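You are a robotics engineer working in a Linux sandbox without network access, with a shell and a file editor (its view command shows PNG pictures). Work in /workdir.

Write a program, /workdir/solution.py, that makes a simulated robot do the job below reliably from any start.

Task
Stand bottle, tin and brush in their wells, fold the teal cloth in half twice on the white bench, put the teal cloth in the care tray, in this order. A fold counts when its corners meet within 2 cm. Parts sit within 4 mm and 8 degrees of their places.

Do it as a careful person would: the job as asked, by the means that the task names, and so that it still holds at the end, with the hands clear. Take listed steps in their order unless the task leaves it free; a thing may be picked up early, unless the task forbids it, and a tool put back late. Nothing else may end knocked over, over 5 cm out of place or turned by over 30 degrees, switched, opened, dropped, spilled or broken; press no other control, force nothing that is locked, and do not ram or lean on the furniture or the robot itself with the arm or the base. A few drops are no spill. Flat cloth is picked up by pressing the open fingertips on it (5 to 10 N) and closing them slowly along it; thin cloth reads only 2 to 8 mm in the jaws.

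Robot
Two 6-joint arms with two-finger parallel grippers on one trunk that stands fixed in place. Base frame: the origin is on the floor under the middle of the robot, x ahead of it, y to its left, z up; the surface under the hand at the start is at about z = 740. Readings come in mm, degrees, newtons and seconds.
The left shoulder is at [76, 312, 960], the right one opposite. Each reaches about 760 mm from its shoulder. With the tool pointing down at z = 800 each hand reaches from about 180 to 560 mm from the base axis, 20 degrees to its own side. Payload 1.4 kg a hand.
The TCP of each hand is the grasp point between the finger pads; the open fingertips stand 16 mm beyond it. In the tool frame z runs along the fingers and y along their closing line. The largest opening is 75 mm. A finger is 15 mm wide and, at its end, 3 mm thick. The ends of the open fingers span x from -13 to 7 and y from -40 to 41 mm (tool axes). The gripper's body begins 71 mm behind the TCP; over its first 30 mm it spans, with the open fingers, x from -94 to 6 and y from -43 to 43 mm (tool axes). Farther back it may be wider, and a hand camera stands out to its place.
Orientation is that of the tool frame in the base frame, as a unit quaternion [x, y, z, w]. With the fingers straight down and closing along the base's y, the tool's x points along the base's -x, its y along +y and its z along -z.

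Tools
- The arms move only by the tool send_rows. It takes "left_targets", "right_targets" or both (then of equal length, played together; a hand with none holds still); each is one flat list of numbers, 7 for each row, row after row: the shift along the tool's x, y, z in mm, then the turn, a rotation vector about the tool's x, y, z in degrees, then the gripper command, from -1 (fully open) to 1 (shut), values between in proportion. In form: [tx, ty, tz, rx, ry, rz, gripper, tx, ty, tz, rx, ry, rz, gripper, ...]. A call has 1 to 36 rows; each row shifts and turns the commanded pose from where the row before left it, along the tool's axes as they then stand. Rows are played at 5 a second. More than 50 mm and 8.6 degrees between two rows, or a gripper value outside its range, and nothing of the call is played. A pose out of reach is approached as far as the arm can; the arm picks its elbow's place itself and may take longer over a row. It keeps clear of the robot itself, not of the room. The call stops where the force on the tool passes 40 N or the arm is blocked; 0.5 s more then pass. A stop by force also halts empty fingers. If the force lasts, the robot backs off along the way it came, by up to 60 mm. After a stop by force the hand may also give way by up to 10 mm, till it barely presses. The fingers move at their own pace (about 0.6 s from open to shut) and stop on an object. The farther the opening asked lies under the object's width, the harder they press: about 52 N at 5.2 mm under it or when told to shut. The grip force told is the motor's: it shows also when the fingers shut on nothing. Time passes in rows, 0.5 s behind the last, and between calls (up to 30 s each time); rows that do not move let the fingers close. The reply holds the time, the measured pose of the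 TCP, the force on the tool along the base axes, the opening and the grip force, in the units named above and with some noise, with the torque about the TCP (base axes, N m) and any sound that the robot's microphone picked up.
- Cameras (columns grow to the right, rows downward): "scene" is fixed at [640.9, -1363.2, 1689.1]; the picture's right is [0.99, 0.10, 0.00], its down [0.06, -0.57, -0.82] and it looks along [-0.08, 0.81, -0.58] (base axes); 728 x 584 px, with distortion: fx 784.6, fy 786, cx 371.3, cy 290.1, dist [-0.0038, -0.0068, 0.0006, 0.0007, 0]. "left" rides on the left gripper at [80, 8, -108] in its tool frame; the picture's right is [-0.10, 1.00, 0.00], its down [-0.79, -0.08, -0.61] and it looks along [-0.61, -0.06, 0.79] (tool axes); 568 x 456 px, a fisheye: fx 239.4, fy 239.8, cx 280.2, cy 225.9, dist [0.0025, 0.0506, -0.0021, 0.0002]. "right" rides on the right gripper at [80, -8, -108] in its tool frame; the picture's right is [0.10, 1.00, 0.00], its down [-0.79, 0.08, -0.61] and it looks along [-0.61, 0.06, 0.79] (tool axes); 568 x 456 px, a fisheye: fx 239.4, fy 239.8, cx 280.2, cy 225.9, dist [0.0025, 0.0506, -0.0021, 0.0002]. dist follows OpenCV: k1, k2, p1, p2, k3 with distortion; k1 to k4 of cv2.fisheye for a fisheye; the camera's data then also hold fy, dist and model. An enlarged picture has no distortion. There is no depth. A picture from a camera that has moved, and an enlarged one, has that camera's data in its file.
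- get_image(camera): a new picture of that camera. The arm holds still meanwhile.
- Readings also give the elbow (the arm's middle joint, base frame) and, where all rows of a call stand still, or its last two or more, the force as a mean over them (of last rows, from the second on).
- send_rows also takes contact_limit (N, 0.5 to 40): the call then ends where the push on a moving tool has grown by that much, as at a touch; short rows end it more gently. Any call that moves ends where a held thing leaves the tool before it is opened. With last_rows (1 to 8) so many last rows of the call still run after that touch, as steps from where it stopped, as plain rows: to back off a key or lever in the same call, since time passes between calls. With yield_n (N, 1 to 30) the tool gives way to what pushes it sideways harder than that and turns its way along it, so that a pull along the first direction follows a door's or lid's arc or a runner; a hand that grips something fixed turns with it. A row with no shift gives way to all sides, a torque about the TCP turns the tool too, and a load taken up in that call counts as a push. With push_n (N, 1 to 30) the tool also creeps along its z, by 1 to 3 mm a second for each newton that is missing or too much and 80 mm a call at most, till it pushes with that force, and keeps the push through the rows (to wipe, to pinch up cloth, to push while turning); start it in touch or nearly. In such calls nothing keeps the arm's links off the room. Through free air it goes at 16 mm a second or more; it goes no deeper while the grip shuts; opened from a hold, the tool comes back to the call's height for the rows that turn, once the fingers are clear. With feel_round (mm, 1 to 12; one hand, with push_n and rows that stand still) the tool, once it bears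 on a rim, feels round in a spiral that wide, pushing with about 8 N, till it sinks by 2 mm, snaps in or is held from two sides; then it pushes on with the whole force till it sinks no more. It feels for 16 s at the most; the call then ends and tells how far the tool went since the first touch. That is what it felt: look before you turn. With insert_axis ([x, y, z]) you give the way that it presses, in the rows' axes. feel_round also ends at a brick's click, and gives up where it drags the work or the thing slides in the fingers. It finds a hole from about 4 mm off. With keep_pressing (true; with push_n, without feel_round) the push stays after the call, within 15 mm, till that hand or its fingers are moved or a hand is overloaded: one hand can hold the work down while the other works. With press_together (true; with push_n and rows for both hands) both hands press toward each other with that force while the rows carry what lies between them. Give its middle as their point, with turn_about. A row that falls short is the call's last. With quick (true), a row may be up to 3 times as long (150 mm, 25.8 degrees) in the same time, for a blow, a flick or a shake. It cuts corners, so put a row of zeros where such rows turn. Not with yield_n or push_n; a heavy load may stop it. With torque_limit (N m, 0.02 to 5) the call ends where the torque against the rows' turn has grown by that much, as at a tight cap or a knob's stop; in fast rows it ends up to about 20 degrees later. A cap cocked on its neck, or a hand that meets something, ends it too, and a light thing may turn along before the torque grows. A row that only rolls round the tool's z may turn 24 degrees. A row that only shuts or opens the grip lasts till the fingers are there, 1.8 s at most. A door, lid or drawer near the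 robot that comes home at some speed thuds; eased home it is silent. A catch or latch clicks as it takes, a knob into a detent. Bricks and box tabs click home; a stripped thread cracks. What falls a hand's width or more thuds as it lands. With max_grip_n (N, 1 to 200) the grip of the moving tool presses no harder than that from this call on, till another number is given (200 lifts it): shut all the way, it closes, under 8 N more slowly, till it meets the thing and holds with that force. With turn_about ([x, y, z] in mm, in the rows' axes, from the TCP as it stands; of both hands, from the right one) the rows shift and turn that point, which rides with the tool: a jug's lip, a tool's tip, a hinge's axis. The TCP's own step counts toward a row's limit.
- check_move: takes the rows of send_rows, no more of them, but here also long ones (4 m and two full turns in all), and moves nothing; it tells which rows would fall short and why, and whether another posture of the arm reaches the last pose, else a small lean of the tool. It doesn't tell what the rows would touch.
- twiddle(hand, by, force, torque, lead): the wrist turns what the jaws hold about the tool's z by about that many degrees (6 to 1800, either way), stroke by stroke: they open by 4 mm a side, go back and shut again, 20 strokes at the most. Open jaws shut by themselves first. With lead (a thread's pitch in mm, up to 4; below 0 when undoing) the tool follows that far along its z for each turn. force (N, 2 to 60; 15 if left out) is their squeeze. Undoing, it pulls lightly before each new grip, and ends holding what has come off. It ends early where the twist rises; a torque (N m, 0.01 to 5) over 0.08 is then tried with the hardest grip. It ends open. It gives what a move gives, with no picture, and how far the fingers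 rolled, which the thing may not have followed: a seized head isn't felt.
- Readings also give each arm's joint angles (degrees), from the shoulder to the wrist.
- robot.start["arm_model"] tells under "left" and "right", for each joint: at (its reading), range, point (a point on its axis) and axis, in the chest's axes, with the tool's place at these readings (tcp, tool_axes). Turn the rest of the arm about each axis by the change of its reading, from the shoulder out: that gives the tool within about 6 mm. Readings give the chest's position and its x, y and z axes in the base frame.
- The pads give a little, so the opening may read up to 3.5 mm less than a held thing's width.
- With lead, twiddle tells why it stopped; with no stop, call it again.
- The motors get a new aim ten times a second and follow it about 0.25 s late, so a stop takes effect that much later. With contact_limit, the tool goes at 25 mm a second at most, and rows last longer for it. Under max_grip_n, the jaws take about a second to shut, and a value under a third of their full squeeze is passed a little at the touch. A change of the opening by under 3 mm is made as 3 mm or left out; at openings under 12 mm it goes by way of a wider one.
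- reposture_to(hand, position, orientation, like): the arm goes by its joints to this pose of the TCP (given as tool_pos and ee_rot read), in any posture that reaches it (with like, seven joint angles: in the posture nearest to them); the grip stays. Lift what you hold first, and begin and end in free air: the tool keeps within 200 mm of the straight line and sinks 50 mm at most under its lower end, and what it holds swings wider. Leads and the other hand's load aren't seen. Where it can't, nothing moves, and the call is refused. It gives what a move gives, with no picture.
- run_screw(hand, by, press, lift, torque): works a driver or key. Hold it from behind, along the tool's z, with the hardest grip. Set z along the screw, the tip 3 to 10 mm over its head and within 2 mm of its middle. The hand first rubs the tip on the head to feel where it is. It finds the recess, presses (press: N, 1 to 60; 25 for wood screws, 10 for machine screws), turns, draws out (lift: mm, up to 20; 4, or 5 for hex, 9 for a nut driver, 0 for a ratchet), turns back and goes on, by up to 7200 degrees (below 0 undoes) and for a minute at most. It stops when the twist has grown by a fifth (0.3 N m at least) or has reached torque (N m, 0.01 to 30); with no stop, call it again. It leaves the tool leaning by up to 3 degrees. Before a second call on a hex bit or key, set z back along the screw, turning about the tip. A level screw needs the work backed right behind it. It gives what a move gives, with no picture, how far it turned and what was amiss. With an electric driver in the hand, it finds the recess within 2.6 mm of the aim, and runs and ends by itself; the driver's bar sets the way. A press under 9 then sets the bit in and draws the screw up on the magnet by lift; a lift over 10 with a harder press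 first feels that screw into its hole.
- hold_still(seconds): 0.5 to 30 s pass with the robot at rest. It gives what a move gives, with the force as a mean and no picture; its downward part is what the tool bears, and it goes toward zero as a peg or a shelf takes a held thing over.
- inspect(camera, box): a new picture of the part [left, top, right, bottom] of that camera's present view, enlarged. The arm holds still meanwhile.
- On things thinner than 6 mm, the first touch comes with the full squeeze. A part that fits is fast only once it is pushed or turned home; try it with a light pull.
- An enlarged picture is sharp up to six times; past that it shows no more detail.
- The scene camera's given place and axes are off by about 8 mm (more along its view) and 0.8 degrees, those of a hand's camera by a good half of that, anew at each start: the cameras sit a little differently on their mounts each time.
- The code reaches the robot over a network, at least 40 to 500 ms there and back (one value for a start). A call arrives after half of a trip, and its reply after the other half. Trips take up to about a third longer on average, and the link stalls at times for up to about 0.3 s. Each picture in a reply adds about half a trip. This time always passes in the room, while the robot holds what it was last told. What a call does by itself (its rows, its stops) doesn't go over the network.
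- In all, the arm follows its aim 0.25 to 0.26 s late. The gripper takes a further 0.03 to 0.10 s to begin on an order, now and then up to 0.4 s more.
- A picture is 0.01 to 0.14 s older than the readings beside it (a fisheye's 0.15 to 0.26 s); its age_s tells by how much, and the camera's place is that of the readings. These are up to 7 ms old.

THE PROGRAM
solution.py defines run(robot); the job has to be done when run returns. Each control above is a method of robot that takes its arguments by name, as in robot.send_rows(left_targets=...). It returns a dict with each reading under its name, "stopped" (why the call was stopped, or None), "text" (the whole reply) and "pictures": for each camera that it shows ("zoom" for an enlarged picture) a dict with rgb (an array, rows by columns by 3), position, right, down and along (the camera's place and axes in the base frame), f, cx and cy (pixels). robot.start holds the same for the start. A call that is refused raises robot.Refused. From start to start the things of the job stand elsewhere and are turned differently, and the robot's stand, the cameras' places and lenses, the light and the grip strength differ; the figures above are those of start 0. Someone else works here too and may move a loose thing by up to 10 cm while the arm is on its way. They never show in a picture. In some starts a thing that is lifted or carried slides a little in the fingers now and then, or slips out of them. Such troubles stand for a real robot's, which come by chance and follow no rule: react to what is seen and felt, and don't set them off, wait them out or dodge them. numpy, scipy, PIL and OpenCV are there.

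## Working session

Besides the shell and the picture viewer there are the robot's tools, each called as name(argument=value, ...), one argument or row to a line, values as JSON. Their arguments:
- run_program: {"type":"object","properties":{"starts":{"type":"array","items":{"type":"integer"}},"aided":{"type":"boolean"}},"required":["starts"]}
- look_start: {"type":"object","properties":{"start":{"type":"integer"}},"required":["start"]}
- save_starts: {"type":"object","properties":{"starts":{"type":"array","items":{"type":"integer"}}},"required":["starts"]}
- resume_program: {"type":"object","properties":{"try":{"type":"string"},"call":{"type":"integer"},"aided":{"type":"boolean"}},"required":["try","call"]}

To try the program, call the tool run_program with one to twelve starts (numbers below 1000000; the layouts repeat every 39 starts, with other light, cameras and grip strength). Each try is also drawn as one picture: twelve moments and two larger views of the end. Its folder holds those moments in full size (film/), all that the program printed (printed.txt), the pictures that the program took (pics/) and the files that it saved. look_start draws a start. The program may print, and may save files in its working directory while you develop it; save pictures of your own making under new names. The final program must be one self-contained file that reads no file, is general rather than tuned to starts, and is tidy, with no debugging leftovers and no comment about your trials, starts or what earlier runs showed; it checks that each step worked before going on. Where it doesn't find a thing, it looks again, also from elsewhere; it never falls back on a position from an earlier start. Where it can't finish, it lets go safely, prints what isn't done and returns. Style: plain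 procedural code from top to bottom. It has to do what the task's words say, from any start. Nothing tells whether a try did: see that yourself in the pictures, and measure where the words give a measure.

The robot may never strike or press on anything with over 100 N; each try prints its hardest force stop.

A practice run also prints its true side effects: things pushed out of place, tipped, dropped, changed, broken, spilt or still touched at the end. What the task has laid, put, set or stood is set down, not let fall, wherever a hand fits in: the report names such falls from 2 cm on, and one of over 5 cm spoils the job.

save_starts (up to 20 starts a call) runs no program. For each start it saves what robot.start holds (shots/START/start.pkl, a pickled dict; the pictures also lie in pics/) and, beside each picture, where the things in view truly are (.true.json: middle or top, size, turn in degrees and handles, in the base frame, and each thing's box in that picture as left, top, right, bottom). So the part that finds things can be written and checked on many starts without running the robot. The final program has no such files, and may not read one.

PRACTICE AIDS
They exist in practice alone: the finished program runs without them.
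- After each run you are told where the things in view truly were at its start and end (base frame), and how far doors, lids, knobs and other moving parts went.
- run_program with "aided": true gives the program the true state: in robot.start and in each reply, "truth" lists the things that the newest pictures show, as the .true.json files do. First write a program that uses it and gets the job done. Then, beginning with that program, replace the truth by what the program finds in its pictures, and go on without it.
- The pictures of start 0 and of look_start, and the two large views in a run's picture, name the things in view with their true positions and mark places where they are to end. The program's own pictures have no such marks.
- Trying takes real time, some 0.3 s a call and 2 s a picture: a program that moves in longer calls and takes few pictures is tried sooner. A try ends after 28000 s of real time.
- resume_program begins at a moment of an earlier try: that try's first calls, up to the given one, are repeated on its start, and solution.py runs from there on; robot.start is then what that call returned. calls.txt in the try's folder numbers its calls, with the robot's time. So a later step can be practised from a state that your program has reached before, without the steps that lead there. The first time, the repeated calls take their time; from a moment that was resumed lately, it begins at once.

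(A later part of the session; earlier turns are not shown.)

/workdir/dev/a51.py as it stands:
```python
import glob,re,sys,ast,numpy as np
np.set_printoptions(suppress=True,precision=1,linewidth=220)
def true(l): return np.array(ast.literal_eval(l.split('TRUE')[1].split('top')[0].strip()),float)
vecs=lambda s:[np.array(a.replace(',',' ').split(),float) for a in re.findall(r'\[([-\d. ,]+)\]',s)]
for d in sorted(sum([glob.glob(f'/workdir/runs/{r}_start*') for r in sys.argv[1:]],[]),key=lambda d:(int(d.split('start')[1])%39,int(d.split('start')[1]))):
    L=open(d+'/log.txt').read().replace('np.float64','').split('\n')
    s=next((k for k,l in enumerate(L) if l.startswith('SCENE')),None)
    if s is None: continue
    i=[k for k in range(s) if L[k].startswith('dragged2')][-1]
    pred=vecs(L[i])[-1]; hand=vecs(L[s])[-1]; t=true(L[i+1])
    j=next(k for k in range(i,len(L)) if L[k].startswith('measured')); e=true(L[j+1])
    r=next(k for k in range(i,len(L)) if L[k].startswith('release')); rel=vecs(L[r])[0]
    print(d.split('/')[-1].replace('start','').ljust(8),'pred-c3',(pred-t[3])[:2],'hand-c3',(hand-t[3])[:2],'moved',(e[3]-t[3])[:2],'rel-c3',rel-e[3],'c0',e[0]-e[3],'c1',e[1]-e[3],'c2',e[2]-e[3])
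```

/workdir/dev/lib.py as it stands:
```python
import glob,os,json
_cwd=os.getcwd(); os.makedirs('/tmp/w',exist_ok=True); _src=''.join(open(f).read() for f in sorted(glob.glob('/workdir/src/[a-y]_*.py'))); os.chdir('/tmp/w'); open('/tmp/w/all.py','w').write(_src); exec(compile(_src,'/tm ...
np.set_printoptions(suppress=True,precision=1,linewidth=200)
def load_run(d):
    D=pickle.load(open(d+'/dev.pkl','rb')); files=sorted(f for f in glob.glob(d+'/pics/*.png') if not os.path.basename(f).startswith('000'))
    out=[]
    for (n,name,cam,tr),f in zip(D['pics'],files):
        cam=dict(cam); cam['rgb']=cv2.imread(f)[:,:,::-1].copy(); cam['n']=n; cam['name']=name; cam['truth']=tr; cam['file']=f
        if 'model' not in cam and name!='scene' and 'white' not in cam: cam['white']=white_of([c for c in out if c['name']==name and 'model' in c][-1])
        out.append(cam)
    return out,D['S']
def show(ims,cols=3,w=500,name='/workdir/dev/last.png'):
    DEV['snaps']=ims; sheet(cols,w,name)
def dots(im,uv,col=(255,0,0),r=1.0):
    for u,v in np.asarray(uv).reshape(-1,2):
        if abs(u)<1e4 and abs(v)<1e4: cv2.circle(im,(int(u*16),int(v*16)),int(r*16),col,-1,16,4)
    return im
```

run_program(
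  starts=[25,27,30,33,34,37,0,2,3,4,8,10],
  aided=true,
)

```text
start 25: the program ran to its end; ended at 417 s after 370 calls; force stops 0; side effects: none; picture: runs/062_start25/film.png
truly, at the start (base frame, mm): polish bottle middle [579.0, 240.0, 797.0], turned -172.0 degrees; wax tin middle [443.0, 270.0, 756.0], turned 71.0 degrees; upholstery brush middle [481.0, 412.0, 758.0], turned -48.0 degrees; teal cloth middle [421.0, -23.0, 741.0], its own corners [[231.0, 140.0, 741.0], [260.0, -202.0, 741.0], [601.0, -180.0, 741.0], [572.0, 162.0, 741.0]], 100% lying open; white bench top [545.0, -15.0, 740.0], turned -90.0 degrees; care tray top [361.0, -325.0, 744.0], turned -90.0 degrees; care tray middle [395.0, -325.0, 752.0], turned -90.0 degrees
truly, at the end (base frame, mm): polish bottle middle [506.0, -242.0, 801.0], turned 127.0 degrees; wax tin middle [505.0, -303.0, 760.0], turned 61.0 degrees; upholstery brush middle [505.0, -385.0, 762.0], turned -90.0 degrees; teal cloth middle [350.0, -337.0, 751.0], its own corners [[434.0, -257.0, 746.0], [423.0, -253.0, 747.0], [427.0, -258.0, 755.0], [425.0, -254.0, 745.0]], 26% lying open; white bench top [545.0, -15.0, 740.0], turned -90.0 degrees; care tray top [361.0, -325.0, 744.0], turned -90.0 degrees; care tray middle [395.0, -325.0, 752.0], turned -90.0 degrees
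The job is done.

start 27: the program ran to its end; ended at 541 s after 373 calls; force stops 0; side effects: none; picture: runs/062_start27/film.png
truly, at the start (base frame, mm): polish bottle middle [471.0, 283.0, 797.0], turned 39.0 degrees; wax tin middle [617.0, 320.0, 756.0], turned 163.0 degrees; upholstery brush middle [381.0, 302.0, 758.0], turned 52.0 degrees; teal cloth middle [436.0, 32.0, 741.0], its own corners [[232.0, 177.0, 741.0], [293.0, -161.0, 741.0], [630.0, -107.0, 741.0], [569.0, 230.0, 741.0]], 100% lying open; white bench top [545.0, -15.0, 740.0], turned -90.0 degrees; care tray top [361.0, -325.0, 744.0], turned -90.0 degrees; care tray middle [395.0, -325.0, 752.0], turned -90.0 degrees
truly, at the end (base frame, mm): polish bottle middle [504.0, -244.0, 801.0], turned -36.0 degrees; wax tin middle [505.0, -303.0, 760.0], turned 155.0 degrees; upholstery brush middle [506.0, -384.0, 762.0], turned -90.0 degrees; teal cloth middle [354.0, -337.0, 751.0], its own corners [[438.0, -258.0, 746.0], [424.0, -253.0, 748.0], [428.0, -257.0, 749.0], [433.0, -256.0, 745.0]], 26% lying open; white bench top [545.0, -15.0, 740.0], turned -90.0 degrees; care tray top [361.0, -325.0, 744.0], turned -90.0 degrees; care tray middle [395.0, -325.0, 752.0], turned -90.0 degrees
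The job is done.

start 30: the program ran to its end; ended at 531 s after 366 calls; force stops 0; side effects: none; picture: runs/062_start30/film.png
truly, at the start (base frame, mm): polish bottle middle [655.0, 358.0, 797.0], turned 3.0 degrees; wax tin middle [499.0, 308.0, 756.0], turned 168.0 degrees; upholstery brush middle [344.0, 345.0, 758.0], turned 17.0 degrees; teal cloth middle [517.0, 44.0, 741.0], its own corners [[337.0, 218.0, 741.0], [346.0, -125.0, 741.0], [688.0, -123.0, 741.0], [679.0, 220.0, 741.0]], 100% lying open; white bench top [595.0, 35.0, 740.0], turned -90.0 degrees; care tray top [411.0, -275.0, 744.0], turned -90.0 degrees; care tray middle [445.0, -275.0, 752.0], turned -90.0 degrees
truly, at the end (base frame, mm): polish bottle middle [556.0, -194.0, 801.0], turned -65.0 degrees; wax tin middle [556.0, -253.0, 760.0], turned 160.0 degrees; upholstery brush middle [557.0, -334.0, 762.0], turned 90.0 degrees; teal cloth middle [403.0, -277.0, 750.0], its own corners [[483.0, -194.0, 746.0], [477.0, -191.0, 747.0], [479.0, -195.0, 751.0], [477.0, -192.0, 745.0]], 26% lying open; white bench top [595.0, 35.0, 740.0], turned -90.0 degrees; care tray top [411.0, -275.0, 744.0], turned -90.0 degrees; care tray middle [445.0, -275.0, 752.0], turned -90.0 degrees
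The job is done.

start 33: the program ran to its end; ended at 568 s after 371 calls; force stops 0; side effects: none; picture: runs/062_start33/film.png
truly, at the start (base frame, mm): polish bottle middle [585.0, 282.0, 797.0], turned 107.0 degrees; wax tin middle [491.0, 274.0, 756.0], turned -21.0 degrees; upholstery brush middle [372.0, 333.0, 758.0], turned -79.0 degrees; teal cloth middle [577.0, 23.0, 741.0], its own corners [[434.0, 229.0, 741.0], [376.0, -110.0, 741.0], [712.0, -174.0, 741.0], [770.0, 164.0, 741.0]], 100% lying open; white bench top [645.0, -15.0, 740.0], turned -90.0 degrees; care tray top [461.0, -325.0, 744.0], turned -90.0 degrees; care tray middle [495.0, -325.0, 752.0], turned -90.0 degrees
truly, at the end (base frame, mm): polish bottle middle [604.0, -244.0, 801.0], turned 45.0 degrees; wax tin middle [607.0, -301.0, 760.0], turned -25.0 degrees; upholstery brush middle [606.0, -383.0, 762.0], turned 90.0 degrees; teal cloth middle [447.0, -328.0, 749.0], its own corners [[528.0, -243.0, 746.0], [523.0, -242.0, 747.0], [522.0, -247.0, 751.0], [523.0, -243.0, 745.0]], 26% lying open; white bench top [645.0, -15.0, 740.0], turned -90.0 degrees; care tray top [461.0, -325.0, 744.0], turned -90.0 degrees; care tray middle [495.0, -325.0, 752.0], turned -90.0 degrees
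The job is done.

start 34: the program ran to its end; ended at 459 s after 369 calls; force stops 0; side effects: none; picture: runs/062_start34/film.png
truly, at the start (base frame, mm): polish bottle middle [292.0, 376.0, 797.0], turned 74.0 degrees; wax tin middle [446.0, 465.0, 756.0], turned -152.0 degrees; upholstery brush middle [643.0, 392.0, 758.0], turned 28.0 degrees; teal cloth middle [419.0, 97.0, 741.0], its own corners [[255.0, 286.0, 741.0], [234.0, -57.0, 741.0], [574.0, -84.0, 741.0], [596.0, 258.0, 741.0]], 100% lying open; white bench top [545.0, 85.0, 740.0], turned -90.0 degrees; care tray top [361.0, -225.0, 744.0], turned -90.0 degrees; care tray middle [395.0, -225.0, 752.0], turned -90.0 degrees
truly, at the end (base frame, mm): polish bottle middle [505.0, -144.0, 801.0], turned -15.0 degrees; wax tin middle [506.0, -203.0, 760.0], turned 159.0 degrees; upholstery brush middle [505.0, -282.0, 762.0], turned 90.0 degrees; teal cloth middle [352.0, -227.0, 749.0], its own corners [[432.0, -146.0, 746.0], [433.0, -144.0, 747.0], [435.0, -151.0, 751.0], [426.0, -143.0, 745.0]], 26% lying open; white bench top [545.0, 85.0, 740.0], turned -90.0 degrees; care tray top [361.0, -225.0, 744.0], turned -90.0 degrees; care tray middle [395.0, -225.0, 752.0], turned -90.0 degrees
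The job is done.

start 37: the program ran to its end; ended at 328 s after 267 calls; force stops 0; side effects: none; picture: runs/062_start37/film.png
truly, at the start (base frame, mm): polish bottle middle [440.0, 261.0, 797.0], turned -43.0 degrees; wax tin middle [561.0, 242.0, 756.0], turned 129.0 degrees; upholstery brush middle [479.0, 366.0, 758.0], turned -28.0 degrees; teal cloth middle [539.0, 9.0, 741.0], its own corners [[361.0, 185.0, 741.0], [366.0, -158.0, 741.0], [708.0, -160.0, 741.0], [703.0, 183.0, 741.0]], 100% lying open; white bench top [595.0, -15.0, 740.0], turned -90.0 degrees; care tray top [411.0, -325.0, 744.0], turned -90.0 degrees; care tray middle [445.0, -325.0, 752.0], turned -90.0 degrees
truly, at the end (base frame, mm): polish bottle middle [555.0, -243.0, 801.0], turned 65.0 degrees; wax tin middle [555.0, -302.0, 760.0], turned 126.0 degrees; upholstery brush middle [554.0, -385.0, 762.0], turned -90.0 degrees; teal cloth middle [541.0, -67.0, 746.0], its own corners [[368.0, -89.0, 741.0], [390.0, -194.0, 741.0], [726.0, -151.0, 741.0], [581.0, 138.0, 741.0]], 66% lying open; white bench top [595.0, -15.0, 740.0], turned -90.0 degrees; care tray top [411.0, -325.0, 744.0], turned -90.0 degrees; care tray middle [445.0, -325.0, 752.0], turned -90.0 degrees
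Not done: fold the cloth in half; fold it in half again; put it in the tray

start 0: the program ran to its end; ended at 409 s after 351 calls; force stops 0; side effects: none; picture: runs/062_start0/film.png
truly, at the start (base frame, mm): polish bottle middle [370.0, 341.0, 797.0], turned 27.0 degrees; wax tin middle [521.0, 271.0, 756.0], turned -97.0 degrees; upholstery brush middle [617.0, 298.0, 758.0], turned 25.0 degrees; teal cloth middle [520.0, -2.0, 741.0], its own corners [[345.0, 176.0, 741.0], [345.0, -167.0, 741.0], [687.0, -173.0, 741.0], [686.0, 170.0, 741.0]], 100% lying open; white bench top [645.0, -15.0, 740.0], turned -90.0 degrees; care tray top [461.0, -325.0, 744.0], turned -90.0 degrees; care tray middle [495.0, -325.0, 752.0], turned -90.0 degrees
truly, at the end (base frame, mm): polish bottle middle [604.0, -244.0, 801.0], turned -61.0 degrees; wax tin middle [605.0, -302.0, 760.0], turned -118.0 degrees; upholstery brush middle [605.0, -383.0, 762.0], turned 90.0 degrees; teal cloth middle [406.0, 130.0, 745.0], its own corners [[487.0, 215.0, 742.0], [478.0, 222.0, 742.0], [481.0, 211.0, 746.0], [475.0, 218.0, 741.0]], 27% lying open; white bench top [645.0, -15.0, 740.0], turned -90.0 degrees; care tray top [461.0, -325.0, 744.0], turned -90.0 degrees; care tray middle [495.0, -325.0, 752.0], turned -90.0 degrees
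Not done: fold it in half again; put it in the tray

start 2: the program ran to its end; ended at 406 s after 360 calls; force stops 0; side effects: none; picture: runs/062_start2/film.png
truly, at the start (base frame, mm): polish bottle middle [345.0, 266.0, 797.0], turned 108.0 degrees; wax tin middle [505.0, 275.0, 756.0], turned 173.0 degrees; upholstery brush middle [419.0, 324.0, 758.0], turned 65.0 degrees; teal cloth middle [482.0, 43.0, 741.0], its own corners [[289.0, 202.0, 741.0], [325.0, -139.0, 741.0], [666.0, -110.0, 741.0], [630.0, 232.0, 741.0]], 100% lying open; white bench top [595.0, 35.0, 740.0], turned -90.0 degrees; care tray top [411.0, -275.0, 744.0], turned -90.0 degrees; care tray middle [445.0, -275.0, 752.0], turned -90.0 degrees
truly, at the end (base frame, mm): polish bottle middle [555.0, -194.0, 801.0], turned 43.0 degrees; wax tin middle [556.0, -252.0, 760.0], turned 159.0 degrees; upholstery brush middle [557.0, -335.0, 762.0], turned 89.0 degrees; teal cloth middle [401.0, -272.0, 750.0], its own corners [[484.0, -191.0, 746.0], [475.0, -187.0, 747.0], [480.0, -193.0, 752.0], [478.0, -189.0, 745.0]], 26% lying open; white bench top [595.0, 35.0, 740.0], turned -90.0 degrees; care tray top [411.0, -275.0, 744.0], turned -90.0 degrees; care tray middle [445.0, -275.0, 752.0], turned -90.0 degrees
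The job is done.

start 3: the program ran to its end; ended at 446 s after 354 calls; force stops 0; side effects: none; picture: runs/062_start3/film.png
truly, at the start (base frame, mm): polish bottle middle [488.0, 393.0, 797.0], turned 159.0 degrees; wax tin middle [574.0, 391.0, 756.0], turned 14.0 degrees; upholstery brush middle [317.0, 338.0, 758.0], turned 120.0 degrees; teal cloth middle [511.0, 112.0, 741.0], its own corners [[332.0, 286.0, 741.0], [340.0, -57.0, 741.0], [681.0, -55.0, 741.0], [673.0, 288.0, 741.0]], 100% lying open; white bench top [595.0, 85.0, 740.0], turned -90.0 degrees; care tray top [411.0, -225.0, 744.0], turned -90.0 degrees; care tray middle [445.0, -225.0, 752.0], turned -90.0 degrees
truly, at the end (base frame, mm): polish bottle middle [555.0, -144.0, 801.0], turned 90.0 degrees; wax tin middle [555.0, -203.0, 760.0], turned -5.0 degrees; upholstery brush middle [556.0, -282.0, 762.0], turned -90.0 degrees; teal cloth middle [404.0, -231.0, 750.0], its own corners [[484.0, -151.0, 746.0], [489.0, -150.0, 747.0], [491.0, -157.0, 753.0], [475.0, -149.0, 745.0]], 26% lying open; white bench top [595.0, 85.0, 740.0], turned -90.0 degrees; care tray top [411.0, -225.0, 744.0], turned -90.0 degrees; care tray middle [445.0, -225.0, 752.0], turned -90.0 degrees
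The job is done.

start 4: the program ran to its end; ended at 504 s after 375 calls; force stops 0; side effects: none; picture: runs/062_start4/film.png
truly, at the start (base frame, mm): polish bottle middle [372.0, 377.0, 797.0], turned 145.0 degrees; wax tin middle [294.0, 387.0, 756.0], turned 37.0 degrees; upholstery brush middle [508.0, 349.0, 758.0], turned 19.0 degrees; teal cloth middle [425.0, 114.0, 741.0], its own corners [[239.0, 281.0, 741.0], [261.0, -62.0, 741.0], [602.0, -47.0, 741.0], [580.0, 296.0, 741.0]], 100% lying open; white bench top [545.0, 85.0, 740.0], turned -90.0 degrees; care tray top [361.0, -225.0, 744.0], turned -90.0 degrees; care tray middle [395.0, -225.0, 752.0], turned -90.0 degrees
truly, at the end (base frame, mm): polish bottle middle [505.0, -144.0, 801.0], turned 63.0 degrees; wax tin middle [505.0, -201.0, 760.0], turned -7.0 degrees; upholstery brush middle [505.0, -283.0, 762.0], turned 90.0 degrees; teal cloth middle [352.0, -226.0, 750.0], its own corners [[438.0, -144.0, 752.0], [417.0, -137.0, 748.0], [418.0, -141.0, 751.0], [433.0, -140.0, 745.0]], 27% lying open; white bench top [545.0, 85.0, 740.0], turned -90.0 degrees; care tray top [361.0, -225.0, 744.0], turned -90.0 degrees; care tray middle [395.0, -225.0, 752.0], turned -90.0 degrees
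The job is done.

start 8: the program ran to its end; ended at 424 s after 366 calls; force stops 0; side effects: none; picture: runs/062_start8/film.png
truly, at the start (base frame, mm): polish bottle middle [304.0, 398.0, 797.0], turned 72.0 degrees; wax tin middle [495.0, 343.0, 756.0], turned 25.0 degrees; upholstery brush middle [343.0, 289.0, 758.0], turned -155.0 degrees; teal cloth middle [438.0, 48.0, 741.0], its own corners [[240.0, 200.0, 741.0], [288.0, -140.0, 741.0], [627.0, -98.0, 741.0], [579.0, 242.0, 741.0]], 100% lying open; white bench top [545.0, 35.0, 740.0], turned -90.0 degrees; care tray top [361.0, -275.0, 744.0], turned -90.0 degrees; care tray middle [395.0, -275.0, 752.0], turned -90.0 degrees
truly, at the end (base frame, mm): polish bottle middle [505.0, -194.0, 801.0], turned -22.0 degrees; wax tin middle [506.0, -253.0, 760.0], turned 15.0 degrees; upholstery brush middle [506.0, -334.0, 762.0], turned -90.0 degrees; teal cloth middle [350.0, -283.0, 750.0], its own corners [[430.0, -200.0, 746.0], [428.0, -198.0, 747.0], [427.0, -205.0, 750.0], [422.0, -198.0, 745.0]], 26% lying open; white bench top [545.0, 35.0, 740.0], turned -90.0 degrees; care tray top [361.0, -275.0, 744.0], turned -90.0 degrees; care tray middle [395.0, -275.0, 752.0], turned -90.0 degrees
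The job is done.

start 10: the program ran to its end; ended at 462 s after 399 calls; force stops 0; side effects: none; picture: runs/062_start10/film.png
truly, at the start (base frame, mm): polish bottle middle [465.0, 337.0, 797.0], turned 134.0 degrees; wax tin middle [303.0, 282.0, 756.0], turned 48.0 degrees; upholstery brush middle [343.0, 429.0, 758.0], turned 73.0 degrees; teal cloth middle [490.0, 41.0, 741.0], its own corners [[318.0, 223.0, 741.0], [312.0, -121.0, 741.0], [654.0, -133.0, 741.0], [659.0, 210.0, 741.0]], 100% lying open; white bench top [595.0, 35.0, 740.0], turned -90.0 degrees; care tray top [411.0, -275.0, 744.0], turned -90.0 degrees; care tray middle [445.0, -275.0, 752.0], turned -90.0 degrees
truly, at the end (base frame, mm): polish bottle middle [554.0, -193.0, 801.0], turned 82.0 degrees; wax tin middle [555.0, -253.0, 760.0], turned 58.0 degrees; upholstery brush middle [555.0, -333.0, 762.0], turned -90.0 degrees; teal cloth middle [402.0, -280.0, 751.0], its own corners [[484.0, -199.0, 746.0], [478.0, -197.0, 747.0], [480.0, -201.0, 748.0], [479.0, -198.0, 745.0]], 26% lying open; white bench top [595.0, 35.0, 740.0], turned -90.0 degrees; care tray top [411.0, -275.0, 744.0], turned -90.0 degrees; care tray middle [445.0, -275.0, 752.0], turned -90.0 degrees
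The job is done.
```

```bash
cd /workdir; python3 dev/a23.py 062 | tr -d '\n' | sed 's/start/\nstart/g'; echo; python3 dev/a15.py 062
```

```text
start0 S602/0/0 P(2.4,52.1,2.3),(2.0,51.7,1.9) T34/29 F1 c0-c3[8,-5,9] c1-c2[-8,1,11] S299/0/0 P(4.4,52.4,4.3) L99/4.2 F2 [[12,-3],[3,4],[6,-7]] max 12
start2 S558/0/0 P(3.0,8.3,2.1),(2.7,8.9,1.9) T34/29 F1 c0-c3[2,-4,11] c1-c2[-9,2,13] S413/0/0 P(4.6,50.9,4.4) L87/4.1 F2 [[7,-4],[-4,11],[2,3]] max 19 R0 p 0 0 S178/0/0 P(3.8,50.5,3.6) END [[6,-2],[-3,2],[2,-4]] max 10 INTRAY [-99.4 -87.1] [79.5 97.2] -3
start3 S538/0/0 P(3.1,8.5,2.2),(3.1,8.9,2.2) T34/29 F1 c0-c3[7,-5,9] c1-c2[-4,4,10] S445/0/0 P(4.3,57.9,4.4) L62/4.4 F2 [[10,-3],[14,3],[15,-5]] max 19 R15 p 0 0 S224/0/0 P(3.7,18.4,2.8) END [[9,-2],[14,-1],[16,-8]] max 20 INTRAY [-98.2 -95.7] [79.9 81.9] -1
start4 S593/0/0 P(2.9,10.0,2.1),(3.1,8.1,2.2) T34/29 F1 c0-c3[2,-5,10] c1-c2[-7,3,10] S221/0/0 P(4.3,50.4,4.1) L51/4.1 F2 [[4,-5],[-17,5],[-13,-1]] max 24 R1209 F2 [[5,-4],[-15,6],[-13,0]] max 23 R402 F2 [[5,-4],[-15,6],[-13,0]] max 23 R210 p 0 0 S180/0/0 P(3.8,49.8,3.6) END [[5,-4],[-16,3],[-15,-1]] max 22 INTRAY [-92.5 -86.5] [ 84.7 107.4] 1
start8 S581/0/0 P(3.1,10.3,2.2),(2.8,14.2,2.0) T34/29 F1 c0-c3[7,-4,9] c1-c2[-6,4,12] S298/0/0 P(4.6,60.5,4.8) L94/4.8 F2 [[10,-3],[6,6],[5,-4]] max 11 R0 p 0 0 S108/0/0 P(3.9,19.0,2.9) END [[8,-2],[6,0],[5,-7]] max 10 INTRAY [-100.5  -97.1] [78.  92.1] -5
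start10 ! in row 11 (left hand): the held thing left the tool; the co S602/0/0 P(2.8,11.6,2.0),(2.8,13.2,2.0) T34/29 F1 c0-c3[3,-4,9] c1-c2[-6,5,13] S249/0/0 P(4.5,58.3,4.6) L84/4.6 F2 [[5,-2],[-2,4],[-1,-1]] max 9 R0 p 0 0 S190/0/0 P(3.6,58.2,3.7) END [[5,-1],[-1,1],[1,-3]] max 6 INTRAY [-97.3 -95.6] [80.1 90.8] -6
start25 S614/0/0 P(3.1,9.7,2.2),(2.8,7.8,2.0) T34/29 F1 c0-c3[7,-5,8] c1-c2[-8,4,10] S376/0/0 P(4.3,53.7,4.2) L91/4.3 F2 [[10,-4],[-2,6],[4,-1]] max 16 R0 p 0 0 S123/0/0 P(4.0,20.5,3.0) END [[9,-3],[-2,1],[2,-4]] max 12 INTRAY [-103.   -99.1] [77.7 78.2] -2
start27 S543/0/0 P(2.6,10.9,1.9),(2.6,10.3,1.8) T34/29 F1 c0-c3[2,-4,10] c1-c2[-8,3,11] S205/0/0 P(4.0,57.9,4.1) L93/4.1 F2 [[6,-4],[-9,7],[-6,1]] max 19 R531 F2 [[6,-4],[-9,7],[-5,1]] max 19 R0 p 5 - S89/0/0 P(4.0,18.3,3.0) END [[5,-2],[-9,3],[-5,-1]] max 15 INTRAY [ -96.3 -103.3] [82.4 79.3] -3
start30 S602/0/0 P(2.9,9.2,2.0),(2.8,11.2,2.0) T34/29 F1 c0-c3[4,-3,9] c1-c2[-4,4,11] S398/0/0 P(5.0,49.9,4.8) L94/4.5 F2 [[7,-3],[0,5],[1,-3]] max 11 R1494 F2 [[6,-3],[-1,5],[2,-1]] max 11 R0 p 0 0 S186/0/0 P(3.9,41.4,3.5) END [[6,-2],[0,1],[2,-3]] max 7 INTRAY [-99.2 -88.8] [83.6 96.2] -2
start33 S592/0/0 P(3.2,10.1,2.3),(2.8,8.8,2.0) T34/29 F1 c0-c3[2,-2,9] c1-c2[-3,8,12] S204/0/0 P(6.4,22.5,4.9) L87/4.5 F2 [[4,1],[0,4],[-1,-3]] max 9 R1059 F2 [[4,1],[0,4],[-1,-3]] max 9 R0 p 10  S140/0/0 P(4.0,20.1,3.0) END [[5,0],[0,1],[-1,-4]] max 9 INTRAY [-100.6  -92.1] [73.8 89.5] -2
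start34 S582/0/0 P(2.3,50.0,2.2),(3.1,10.7,2.2) T34/27 F1 c0-c3[4,-5,7] c1-c2[-5,3,11] S380/0/0 P(6.2,19.4,4.7) L92/4.5 F2 [[7,-3],[7,3],[8,-5]] max 12 R0 p 0 0 S79/0/0 P(4.3,18.3,3.2) END [[6,-3],[7,-1],[9,-8]] max 13 INTRAY [-98.4 -91.9] [ 78.3 100.8] -1
start37
_start0 bottle diff [-1.2 -0.6  0.5] final [-1.  -0.5  0. ] view [ 0.6  0.1 -0.8] tilt 1
_start0 tin diff [-0.5 -0.3 -0.9] final [ 0.  -0.5  0. ] view [ 0.3  0.7 -0.6] tilt 0
_start0 brush diff [-1.   0.5  0. ] final [0. 0. 0.] view [ 0.   0.3 -0.9] tilt 6
start10 bottle diff [-0.7 -0.5  1. ] final [-1.   0.5  0. ] view [ 0.4  0.2 -0.9] tilt 1
start10 tin diff [-0.7 -0.4 -0.9] final [ 0.  -1.5  0. ] view [ 0.2  0.7 -0.7] tilt 1
start10 brush diff [-0.4 -1.7 -0.6] final [0. 0. 0.] view [ 0.  -0.5 -0.9] tilt 1
_start2 bottle diff [-0.6 -0.6  0.6] final [ 0.  -0.5  0. ] view [ 0.5  0.1 -0.9] tilt 1
_start2 tin diff [ 0.  -0.4 -0.7] final [ 1.  -0.5  0. ] view [ 0.2  0.7 -0.7] tilt 0
_start2 brush diff [ 0.3 -0.1 -2.8] final [ 2. -2.  0.] view [-0.   0.5 -0.9] tilt 0
start25 bottle diff [-1.2 -0.5  0.7] final [1.  1.5 0. ] view [ 0.5  0.1 -0.9] tilt 1
start25 tin diff [-0.5  0.1 -1. ] final [ 0.  -1.5  0. ] view [ 0.2  0.7 -0.7] tilt 0
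start25 brush diff [-0.1 -0.7  0.1] final [ 0. -2.  0.] view [ 0.  -0.5 -0.9] tilt 1
start27 bottle diff [-0.8 -0.6  0.9] final [-1.  -0.5  0. ] view [ 0.5  0.1 -0.9] tilt 1
start27 tin diff [ 0.1 -0.7 -0.8] final [ 0.  -1.5  0. ] view [ 0.2  0.7 -0.7] tilt 0
start27 brush diff [-0.2 -0.5  0.4] final [ 1. -1.  0.] view [ 0.  -0.5 -0.9] tilt 1
_start3 bottle diff [-1.  -0.5  0.8] final [ 0.  -0.5  0. ] view [ 0.5  0.2 -0.8] tilt 0
_start3 tin diff [-0.4 -0.2 -0.2] final [ 0.  -1.5  0. ] view [ 0.2  0.7 -0.7] tilt 1
_start3 brush diff [-1.3  3.4 -5.1] final [1. 1. 0.] view [-0.   0.5 -0.8] tilt 2
start30 bottle diff [-0.6 -0.6  0.5] final [ 1.  -0.5  0. ] view [ 0.5  0.1 -0.9] tilt 1
start30 tin diff [-0.8 -0.8 -0.9] final [ 1.  -1.5  0. ] view [ 0.2  0.7 -0.7] tilt 0
start30 brush diff [ 0.1  0.8 -0. ] final [ 2. -1.  0.] view [-0.   0.4 -0.9] tilt 1
start33 bottle diff [-0.6 -0.9  0.8] final [-1.  -0.5  0. ] view [ 0.6  0.1 -0.8] tilt 2
start33 tin diff [-0.2 -0.2 -1.1] final [2.  0.5 0. ] view [ 0.3  0.7 -0.6] tilt 1
start33 brush diff [-0.2 -0.2  0.2] final [1. 0. 0.] view [ 0.   0.3 -0.9] tilt 6
start34 bottle diff [-0.9 -0.6  0.7] final [ 0.  -0.5  0. ] view [ 0.5  0.1 -0.9] tilt 2
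start34 tin diff [-1.  -0.7 -1.3] final [ 1.  -1.5  0. ] view [ 0.1  0.7 -0.7] tilt 0
start34 brush diff [-0.6  0.2  1.2] final [0. 1. 0.] view [-0.1  0.5 -0.8] tilt 0
start37 bottle diff [ 0.4 -0.7 -1.6] final [0.  0.5 0. ] view [ 0.7 -0.6 -0.5] tilt 2
start37 tin diff [-0.6 -0.6 -1.5] final [ 0.  -0.5  0. ] view [ 0.3  0.6 -0.7] tilt 0
start37 brush diff [-0.3 -1.5  0.1] final [-1. -2.  0.] view [ 0.  -0.5 -0.9] tilt 1
_start4 bottle diff [-0.7 -0.9  0.7] final [ 0.  -0.5  0. ] view [ 0.5  0.1 -0.9] tilt 1
_start4 tin diff [-0.1 -0.6 -1. ] final [0.  0.5 0. ] view [ 0.3  0.6 -0.7] tilt 0
_start4 brush diff [-0.2  0.6  1.2] final [0. 0. 0.] view [-0.   0.6 -0.8] tilt 0
_start8 bottle diff [-0.3  0.3  1.2] final [ 0.  -0.5  0. ] view [ 0.5  0.1 -0.9] tilt 1
_start8 tin diff [-0.4 -0.5 -0.6] final [ 1.  -1.5  0. ] view [ 0.2  0.7 -0.7] tilt 0
_start8 brush diff [-0.1  0.1  1.1] final [ 1. -1.  0.] view [-0.   0.6 -0.8] tilt 0
```

```bash
cd /workdir && sed -n '/^surveyed/,$p' runs/062_start37/log.txt | cut -c1-230; echo; sed -n '/^stroked2/,$p' runs/062_start0/log.txt | cut -c1-230;  python3 dev/a51.py 062
```

```text
surveyed
   TRUE [[398, 70, 741], [373, -34, 741], [695, -140, 741], [688, 184, 741]] top 770.0 open 0.66 d03 311 d12 339 d01 107 d23 323 d02 363 d13 383
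  #265 t327.1 r n15 p[ 320.2 -301.7  997.4] d[ 0.4 -1.7 -2.8] dR[-0.2  0.5 -0.4] F[ 6.  -0.2  2.7] w44.9 g0.0  
  #266 picture scene 
  #267 picture scene zoom
measured 1 [[365, 87], [391, -185], [727, -146], [683, 150]] [274.  338.4 299.3 324.7]
   TRUE [[398, 70, 741], [373, -34, 741], [695, -140, 741], [688, 184, 741]] top 770.0 open 0.66 d03 311 d12 339 d01 107 d23 323 d02 363 d13 383
real time 676.0287978649139

stroked2
   TRUE [[484, 202, 742], [475, 209, 742], [478, 198, 749], [473, 205, 741]] top 780.0 open 0.27 d03 11 d12 13 d01 11 d23 12 d02 10 d13 5
  #334 t389.4 l n5 p[459.8 177.6 805.3] d[5.2 1.7 9.3] dR[ 0.2 -1.5 -0.2] F[-4.8  1.2  0.3] w24.5 g0.1  
  #335 t390.2 l n1 p[460.3 177.6 805.4] d[5.7 1.7 9.4] dR[ 0.1 -1.7 -0.2] F[-1.8  1.3  0.7] w24.5 g0.0  
  #336 t391.5 l n3 p[460.4 177.2 774. ] d[ 5.8  1.4 10.9] dR[ 0.2 -1.4 -0.2] F[-0.6  0.6  2. ] w24.5 g0.2  
  #337 t392.5 l n2 p[454.8 177.4 763.3] d[5.  2.7 9.5] dR[ 0.6 -1.4 -0.2] F[-2.3  1.1 -0.5] w24.5 g0.1  
  #338 t393.4 l n1 p[455.4 175.9 762.4] d[5.7 2.6 8.9] dR[ 0.4 -1.6 -0.3] F[ 6.4 -1.  -2.7] w24.5 g0.1  
  #339 t394.2 l n1 p[454.9 176.3 762.1] d[5.8 3.  8.1] dR[ 0.4 -1.6  0. ] F[-0.4  0.2  0.9] w24.5 g0.0  
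  #340 t396.9 l n7 p[455.4 175.8 758.4] d[6.3 2.5 4.4] dR[ 0.4 -1.6  0. ] F[-2.5  1.7  6.8] w23.8 g0.9 {'push_n': 8} 
  #341 t398.1 l n3 p[453.3 175.7 762.4] d[ -2.1  -0.1 -20. ] dR[ 0.2  0.7 -0. ] F[ 0.5  0.4 -0.6] w23.5 g0.1  
  #342 t399.2 l n2 p[452.3 175.5 773.5] d[ -3.1  -0.4 -20.9] dR[ 0.2  0.9 -0.1] F[-1.3 -0.1 -1.6] w23.5 g0.2  
  #343 t400.4 l n3 p[451.8 176.  811.1] d[-0.2  0.6  0.2] dR[-0.3 -0.   0. ] F[ 5.1 -0.4 -2.3] w23.5 g0.0  
  #344 t401.7 l n1 p[452.  174.7 811. ] d[-0.  -0.7  0.1] dR[-0.1 -0.2 -0.1] F[ 1.  -0.5 -0.9] w75.1 g0.0  
  #345 t403.5 l n6 p[392.8 128.6 867.9] d[ 1.3 -0.8  1.9] dR[-0.3 -0.6  0.1] F[-2.8  1.2 -1.4] w75.1 g0.1  
  #346 t404.3 l n1 p[392.9 128.7 867.8] d[ 1.4 -0.7  1.8] dR[-0.3 -0.6  0.1] F[ 1.   0.3 -0.7] w75.1 g0.1  
  #347 picture left 
  #348 t407.0 l n9 p[ 322.3  300.1 1003.1] d[2.4 0.2 3.1] dR[-0.2 -0.8  0.2] F[ 1.9 -1.2  1.1] w75.1 g0.0  
  #348 t407.0 r n9 p[ 230.6 -219.6 1001.1] d[-1.5  0.1  1.1] dR[ 0.2 -0.  -0.2] F[-2.9 -2.7 -3.8] w24.1 g0.0  
  #349 picture scene 
  #350 picture scene zoom
measured 2 [[313, 221], [315, 80], [485, 85], [482, 252]] [141.  170.5 166.6 171.4]
   TRUE [[484, 202, 742], [475, 209, 742], [478, 198, 746], [472, 205, 741]] top 780.0 open 0.27 d03 12 d12 12 d01 11 d23 10 d02 8 d13 5
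  #351 t408.9 r n4 p[ 251.6 -299.1 1002.6] d[1.7 0.9 2.6] dR[-0.  -0.5  0.3] F[ 0.8 -0.4  0.3] w24.1 g0.0  
real time 956.8056495189667
062_0    pred-c3 [ -1.6 -19.9] hand-c3 [ 3.6 -6.9] moved [-1.  0.] rel-c3 [-71.5 -48.   11.6] c0 [12. -3.  1.] c1 [3. 4. 1.] c2 [ 6. -7.  5.]
062_2    pred-c3 [ -2.1 -19.2] hand-c3 [0.4 0.5] moved [ 2. -2.] rel-c3 [-78.  -38.7  10.6] c0 [ 7. -4.  1.] c1 [-4. 11.  0.] c2 [2. 3. 8.]
062_3    pred-c3 [ 6.7 -6. ] hand-c3 [ 2.7 -3.5] moved [-1. -1.] rel-c3 [-60.7 -44.3  12.4] c0 [10. -3.  1.] c1 [14.  3.  2.] c2 [15. -5. 10.]
062_4    pred-c3 [-0.4 -3.3] hand-c3 [-1.7 -4.3] moved [0. 0.] rel-c3 [-65.4 -45.7  11.9] c0 [ 4. -5.  8.] c1 [-17.   5.   3.] c2 [-13.  -1.   8.]
062_8    pred-c3 [  4.8 -22.4] hand-c3 [ 3.4 -2.1] moved [ 0. -1.] rel-c3 [-68.  -43.7   9.6] c0 [10. -3.  1.] c1 [6. 6. 1.] c2 [ 5. -4.  5.]
062_10   pred-c3 [  0.2 -22.4] hand-c3 [-1.8 -2.2] moved [ 0. -1.] rel-c3 [-75.9 -44.6  10.3] c0 [ 5. -2.  1.] c1 [-2.  4.  1.] c2 [-1. -1.  4.]
062_25   pred-c3 [ -4.  -20.9] hand-c3 [ 2.8 -3.9] moved [0. 0.] rel-c3 [-69.4 -42.6  11.4] c0 [10. -4.  1.] c1 [-2.  6.  1.] c2 [ 4. -1. 11.]
062_27   pred-c3 [ -8.8 -19.9] hand-c3 [-1.4 -2.1] moved [-1.  0.] rel-c3 [-72.8 -42.2  10.9] c0 [ 6. -4.  2.] c1 [-9.  7.  2.] c2 [-6.  1.  6.]
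062_30   pred-c3 [ -1.7 -22.4] hand-c3 [-0.4 -1.2] moved [-1.  1.] rel-c3 [-74.3 -42.7  11.2] c0 [ 7. -3.  0.] c1 [0. 5. 1.] c2 [ 1. -3.  6.]
062_33   pred-c3 [ -4.3 -19.9] hand-c3 [-2.6 -0.6] moved [0. 0.] rel-c3 [-77.7 -43.   10.8] c0 [4. 1. 2.] c1 [0. 4. 2.] c2 [-1. -3.  8.]
062_34   pred-c3 [  4.5 -26.5] hand-c3 [ 2.9 -4.5] moved [0. 0.] rel-c3 [-67.4 -48.7  10.2] c0 [ 7. -3.  0.] c1 [7. 3. 1.] c2 [ 8. -5.  7.]
```

View /workdir/runs/062_start37/film.png

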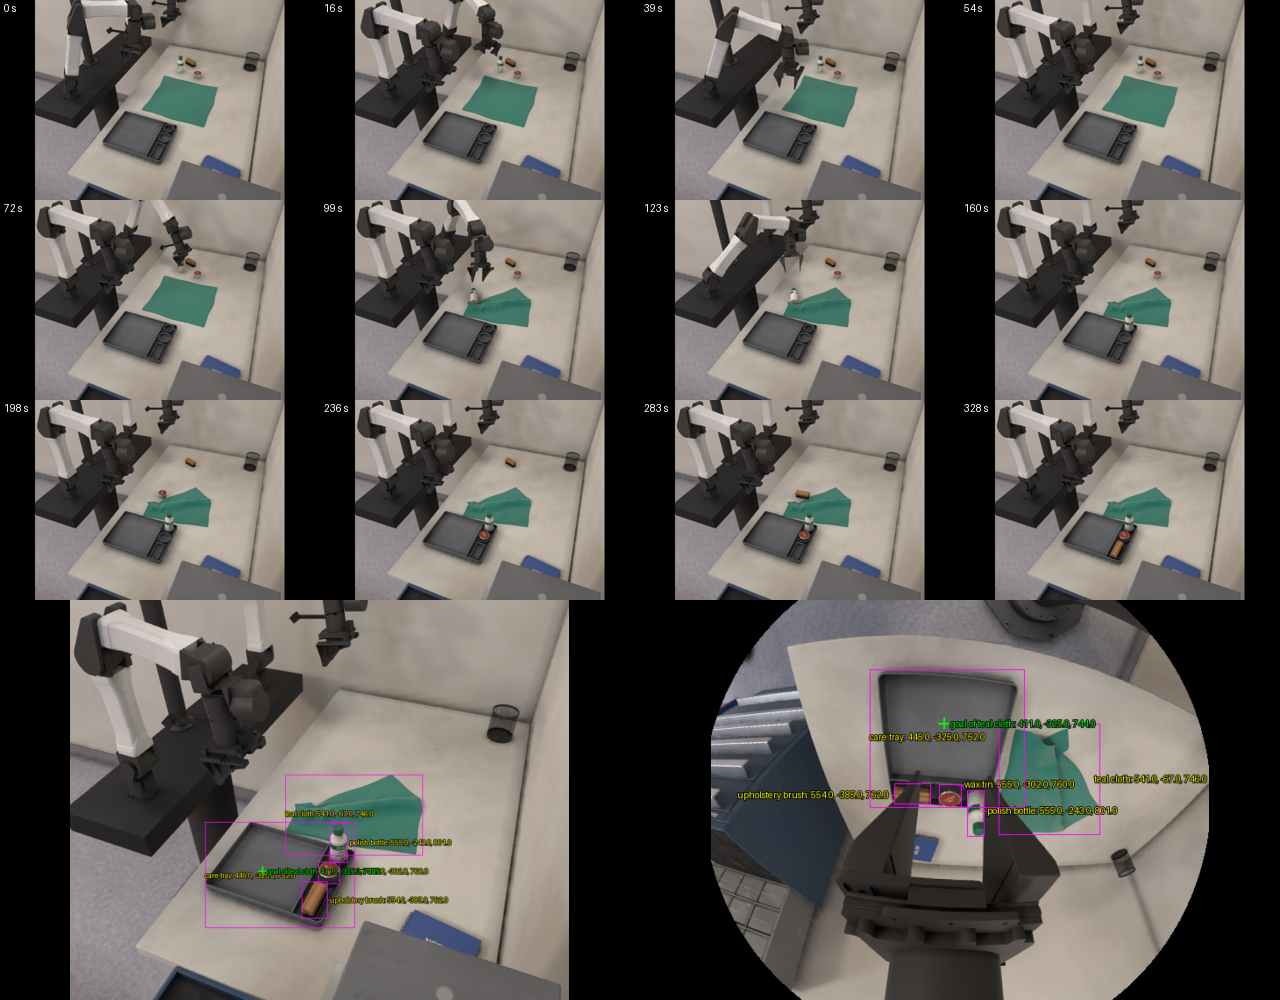

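View /workdir/runs/062_start0/sheet.png

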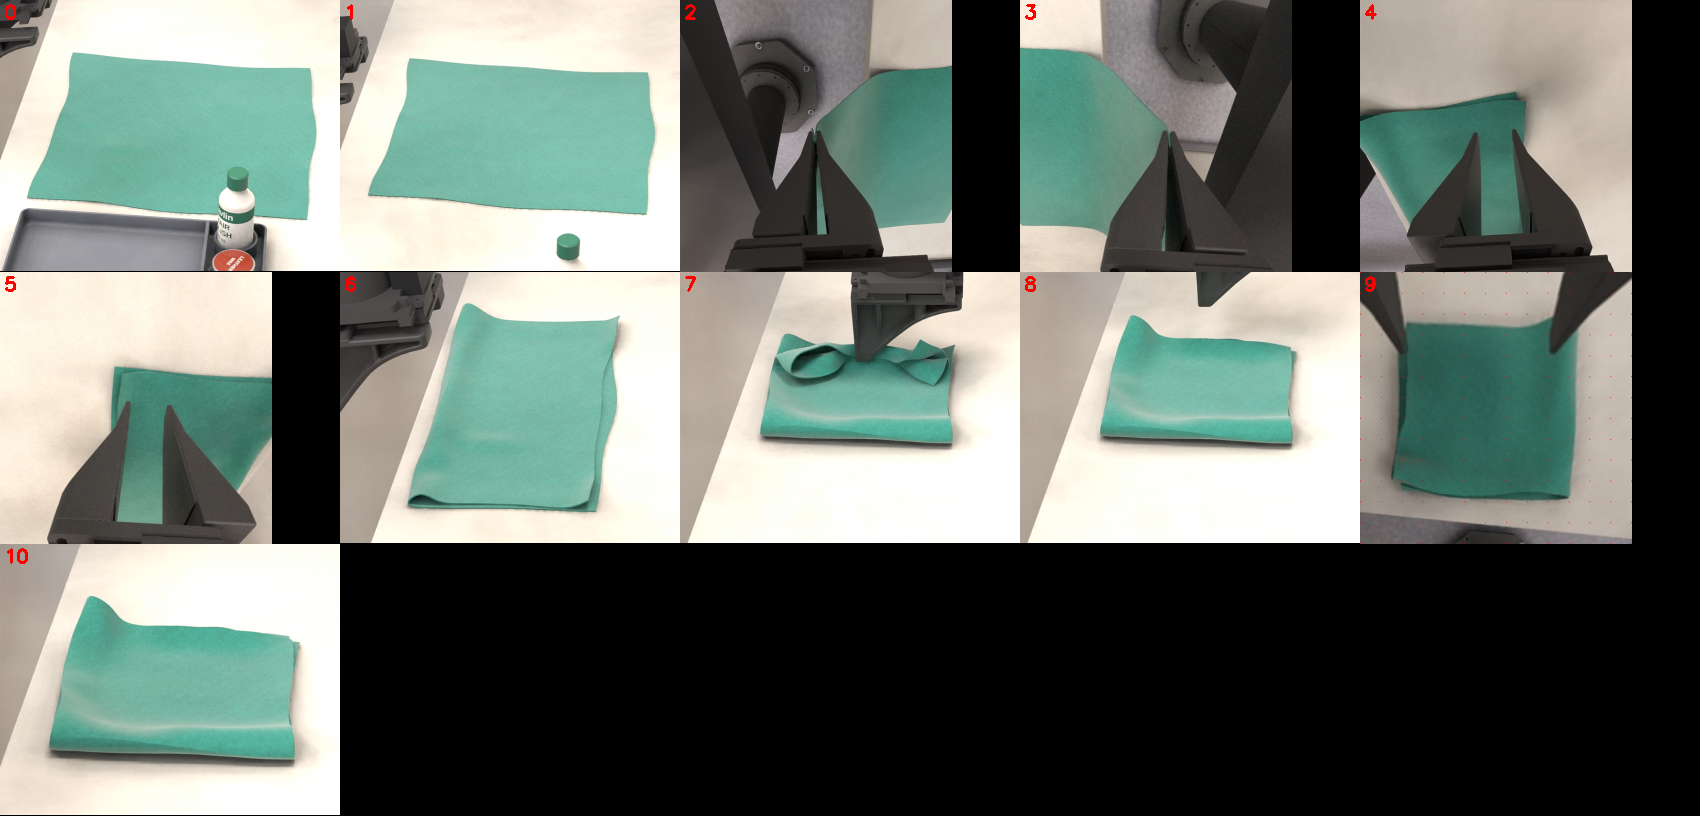

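```bash
cd /workdir && sed -n '/^PLAN bottle left/,/^PLAN bottle right/p' runs/062_start37/log.txt | cut -c1-250; ls runs/062_start37/pics | sed -n 25,60p | tr '\n' ' '
```

```text
PLAN bottle left 25.15327680876394 [446.7 271.3 739.6] [433.4 -85.1 741.5]
  #47 t60.9 l n1 p[ 319.4  298.9 1000.2] d[-0.6 -0.7 -0.1] dR[-0.   0.2  0. ] F[-0.1 -0.4  1.1] w75.1 g0.0  
  #48 t62.6 l n5 p[411.5 273.  917.5] d[-1.4  0.2  2.6] dR[-0.2 -0.3  0.2] F[ 0.3 -0.3  1.7] w75.1 g0.1  
  #49 t63.5 l n1 p[411.4 273.1 917.6] d[-1.1  0.2  1.9] dR[-0.1 -0.2  0. ] F[-0.3  1.1  0.5] w75.1 g0.1  
  #50 picture left 
  #51 picture left zoom
  FIT free bottle [0.89] foot [446.3 270.4 738.7] tilt [-0.5 -0.3]  true [440.0, 261.0, 797.0] tilt 0 err [ 5.8  9.1 -1.3]
  #52 t65.3 l n2 p[412.2 272.8 873.1] d[0.7 0.  2.2] dR[-0.2 -0.3  0.1] F[ 0.5 -0.3  2.9] w75.1 g0.1  
  #53 t66.2 l n1 p[412.2 273.  873.2] d[0.5 0.2 1.6] dR[-0.1 -0.2  0. ] F[-0.2  0.1  1.6] w75.1 g0.0  
  #54 picture left 
  #55 picture left zoom
  FIT free bottle [0.92] foot [447.  269.8 738.1] tilt [-0.4 -0.3]  true [440.0, 261.0, 797.0] tilt 0 err [ 6.6  8.5 -1.9]
  #56 t68.7 l n6 p[433.6 270.5 815.3] d[-2.8  0.3 -1. ] dR[-0.2  0.2  0.1] F[-0.9  0.3  2.2] w75.1 g0.0  
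  #57 t69.8 l n2 p[442.2 269.6 806.7] d[-2.9 -0.1 -0.3] dR[-0.3  0.5  0.2] F[-2.9  0.   1.1] w75.1 g0.0  
  #58 picture left zoom
  FIT free bottle [0.89] foot [447.4 269.6 739. ] tilt [-0.6 -0.3]  true [440.0, 261.0, 797.0] tilt 0 err [ 6.8  8.4 -1.1]
  #59 t72.0 l n1 p[442.6 270.1 807. ] d[-2.5  0.4  0. ] dR[0.1 0.3 0. ] F[ 0.8  0.3 -0.3] w38.4 g57.4  
  #60 t73.3 l n3 p[437.1 270.7 822.4] d[-5.4  0.6 -6.9] dR[ 0.2  1.3 -0.1] F[-0.1  0.1 -4.1] w38.4 g58.2  
  #61 t74.2 l n1 p[437.1 270.3 828.7] d[-5.4  0.2 -7.4] dR[ 0.2  1.4 -0.1] F[ 2.4 -0.6 -2.3] w38.4 g57.8  
  #62 picture left zoom
  FIT held bottle [0.84, 0.84] foot [440.4 270.9 760.4] tilt [ 0.7 -0.2] change [-0.6 -0.1 -0.5] [-0.7  0.2 -0.1] true [435.0, 262.0, 818.0] tilt 1 err [ 6.1  8.6 -0.6]
  #63 t80.6 l n26 p[431.6 -79.7 838.7] d[1.4 2.8 0.5] dR[ 0.5 -0.1  0.5] F[-1.2  2.4 -0.6] w36.0 g58.2  
  #64 t81.5 l n1 p[431.2 -80.4 838.4] d[2.4 4.9 8.1] dR[ 0.8 -0.3  0.6] F[ 3.7 -2.9  6.2] w36.0 g57.8  
  #65 picture left 
  #66 picture left zoom
  #67 picture left zoom
  FIT held bottle [0.15, 0.96] foot [438.6 -66.8 746.5] tilt [-7.1 -8.9] change [ -7.1  14.6 -23.7] [11.2  0.2  0.8] true [429.0, -81.0, 799.0] tilt 12 err [2.6 5.3 3.3]
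  #68 t84.8 l n4 p[427.6 -74.6 843.7] d[ -3.6   5.8 -13.3] dR[1.4 1.1 0.1] F[-0.7  0.9 -1.7] w36.0 g57.9  
  #69 t85.9 l n2 p[428.4 -75.5 855.8] d[ -2.8   5.  -14.5] dR[1.4 1.  0.1] F[-0.4 -0.1 -1.8] w36.0 g57.8  
  #70 picture left zoom
  FIT held bottle [0.93, 0.93] foot [434.  -60.2 763.8] tilt [ -5.9 -10.3] change [ 0.1 -0.6 -0.2] [-0.1  0.1  0.2] true [425.0, -77.0, 816.0] tilt 12 err [3.1 6.6 3.6]
  #71 t89.1 l n10 p[434.1 -79.9 865.2] d[-3.4  3.8 -5.3] dR[ 1.2  0.6 -0.1] F[-2.1  1.9 -1.4] w36.0 g58.1  
  #72 t90.4 l n2 p[437.5 -84.3 855.7] d[-3.4  3.3 -5.4] dR[1.2 0.7 0.1] F[ 1.5 -1.2  0.2] w36.0 g58.2  
  #73 picture left 
  #74 picture left zoom
  FIT held bottle [0.92, 0.92] foot [433.5 -84.9 761.8] tilt [ 0.2 -0.1] change [-0.4  0.8 -0.5] [0.1 0.2 0. ] true [429.0, -93.0, 816.0] tilt 1 err [4.7 8.  2.8]
  #75 t92.2 l n2 p[437.3 -83.4 844.5] d[-3.2  4.1 -6.3] dR[1.1 0.5 0.3] F[ 1.6 -1.6  0.2] w36.0 g58.3  
  #76 t93.1 l n1 p[437.3 -84.1 842.5] d[-3.   4.3 -3.2] dR[0.9 0.6 0.1] F[-2.9  2.4  0.2] w36.0 g58.2  
  #77 t94.4 l n3 p[440.1 -86.8 840.9] d[-0.2  1.5  5.5] dR[ 0.2 -0.2  0.1] F[ 2.1 -1.4  2.6] w36.0 g57.8  
  #78 t95.3 l n1 p[440.2 -86.6 841.7] d[0.1 0.2 2.3] dR[-0.  -0.1  0. ] F[ 1.7 -1.6  1.8] w36.0 g57.7  
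  #79 t96.6 l n2 p[439.7 -85.9 841.3] d[-0.4  0.9  1.9] dR[0.1 0.  0.2] F[-1.   0.1  0.1] w54.1 g0.1  
  #80 t98.7 l n7 p[427.6 -54.6 899.3] d[ 0.8 -1.2 -4.9] dR[ 0.1 -0.1  0. ] F[ 1.1 -1.7 -0.1] w54.1 g0.0  
PLAN bottle right 25.2401826646706 [437.5 -89.1 741.5] [ 555.9 -235.2  744. ]
028_right.json 028_right.png 031_right.json 031_right.png 035_right.json 035_right.png 038_right.json 038_right.png 042_right.json 042_right.png 044_zoom.json 044_zoom.png 045_scene.json 045_scene.png 046_zoom.json 046_zoom.png 047_scene.json 047_scene.png 048_zoom.json 048_zoom.png 049_scene.json 049_scene.png 050_zoom.json 050_zoom.png 051_scene.json 051_scene.png 052_zoom.json 052_zoom.png 057_left.json 057_left.png 058_zoom.json 058_zoom.png 062_left.json 062_left.png 063_zoom.json 063_zoom.png 
```

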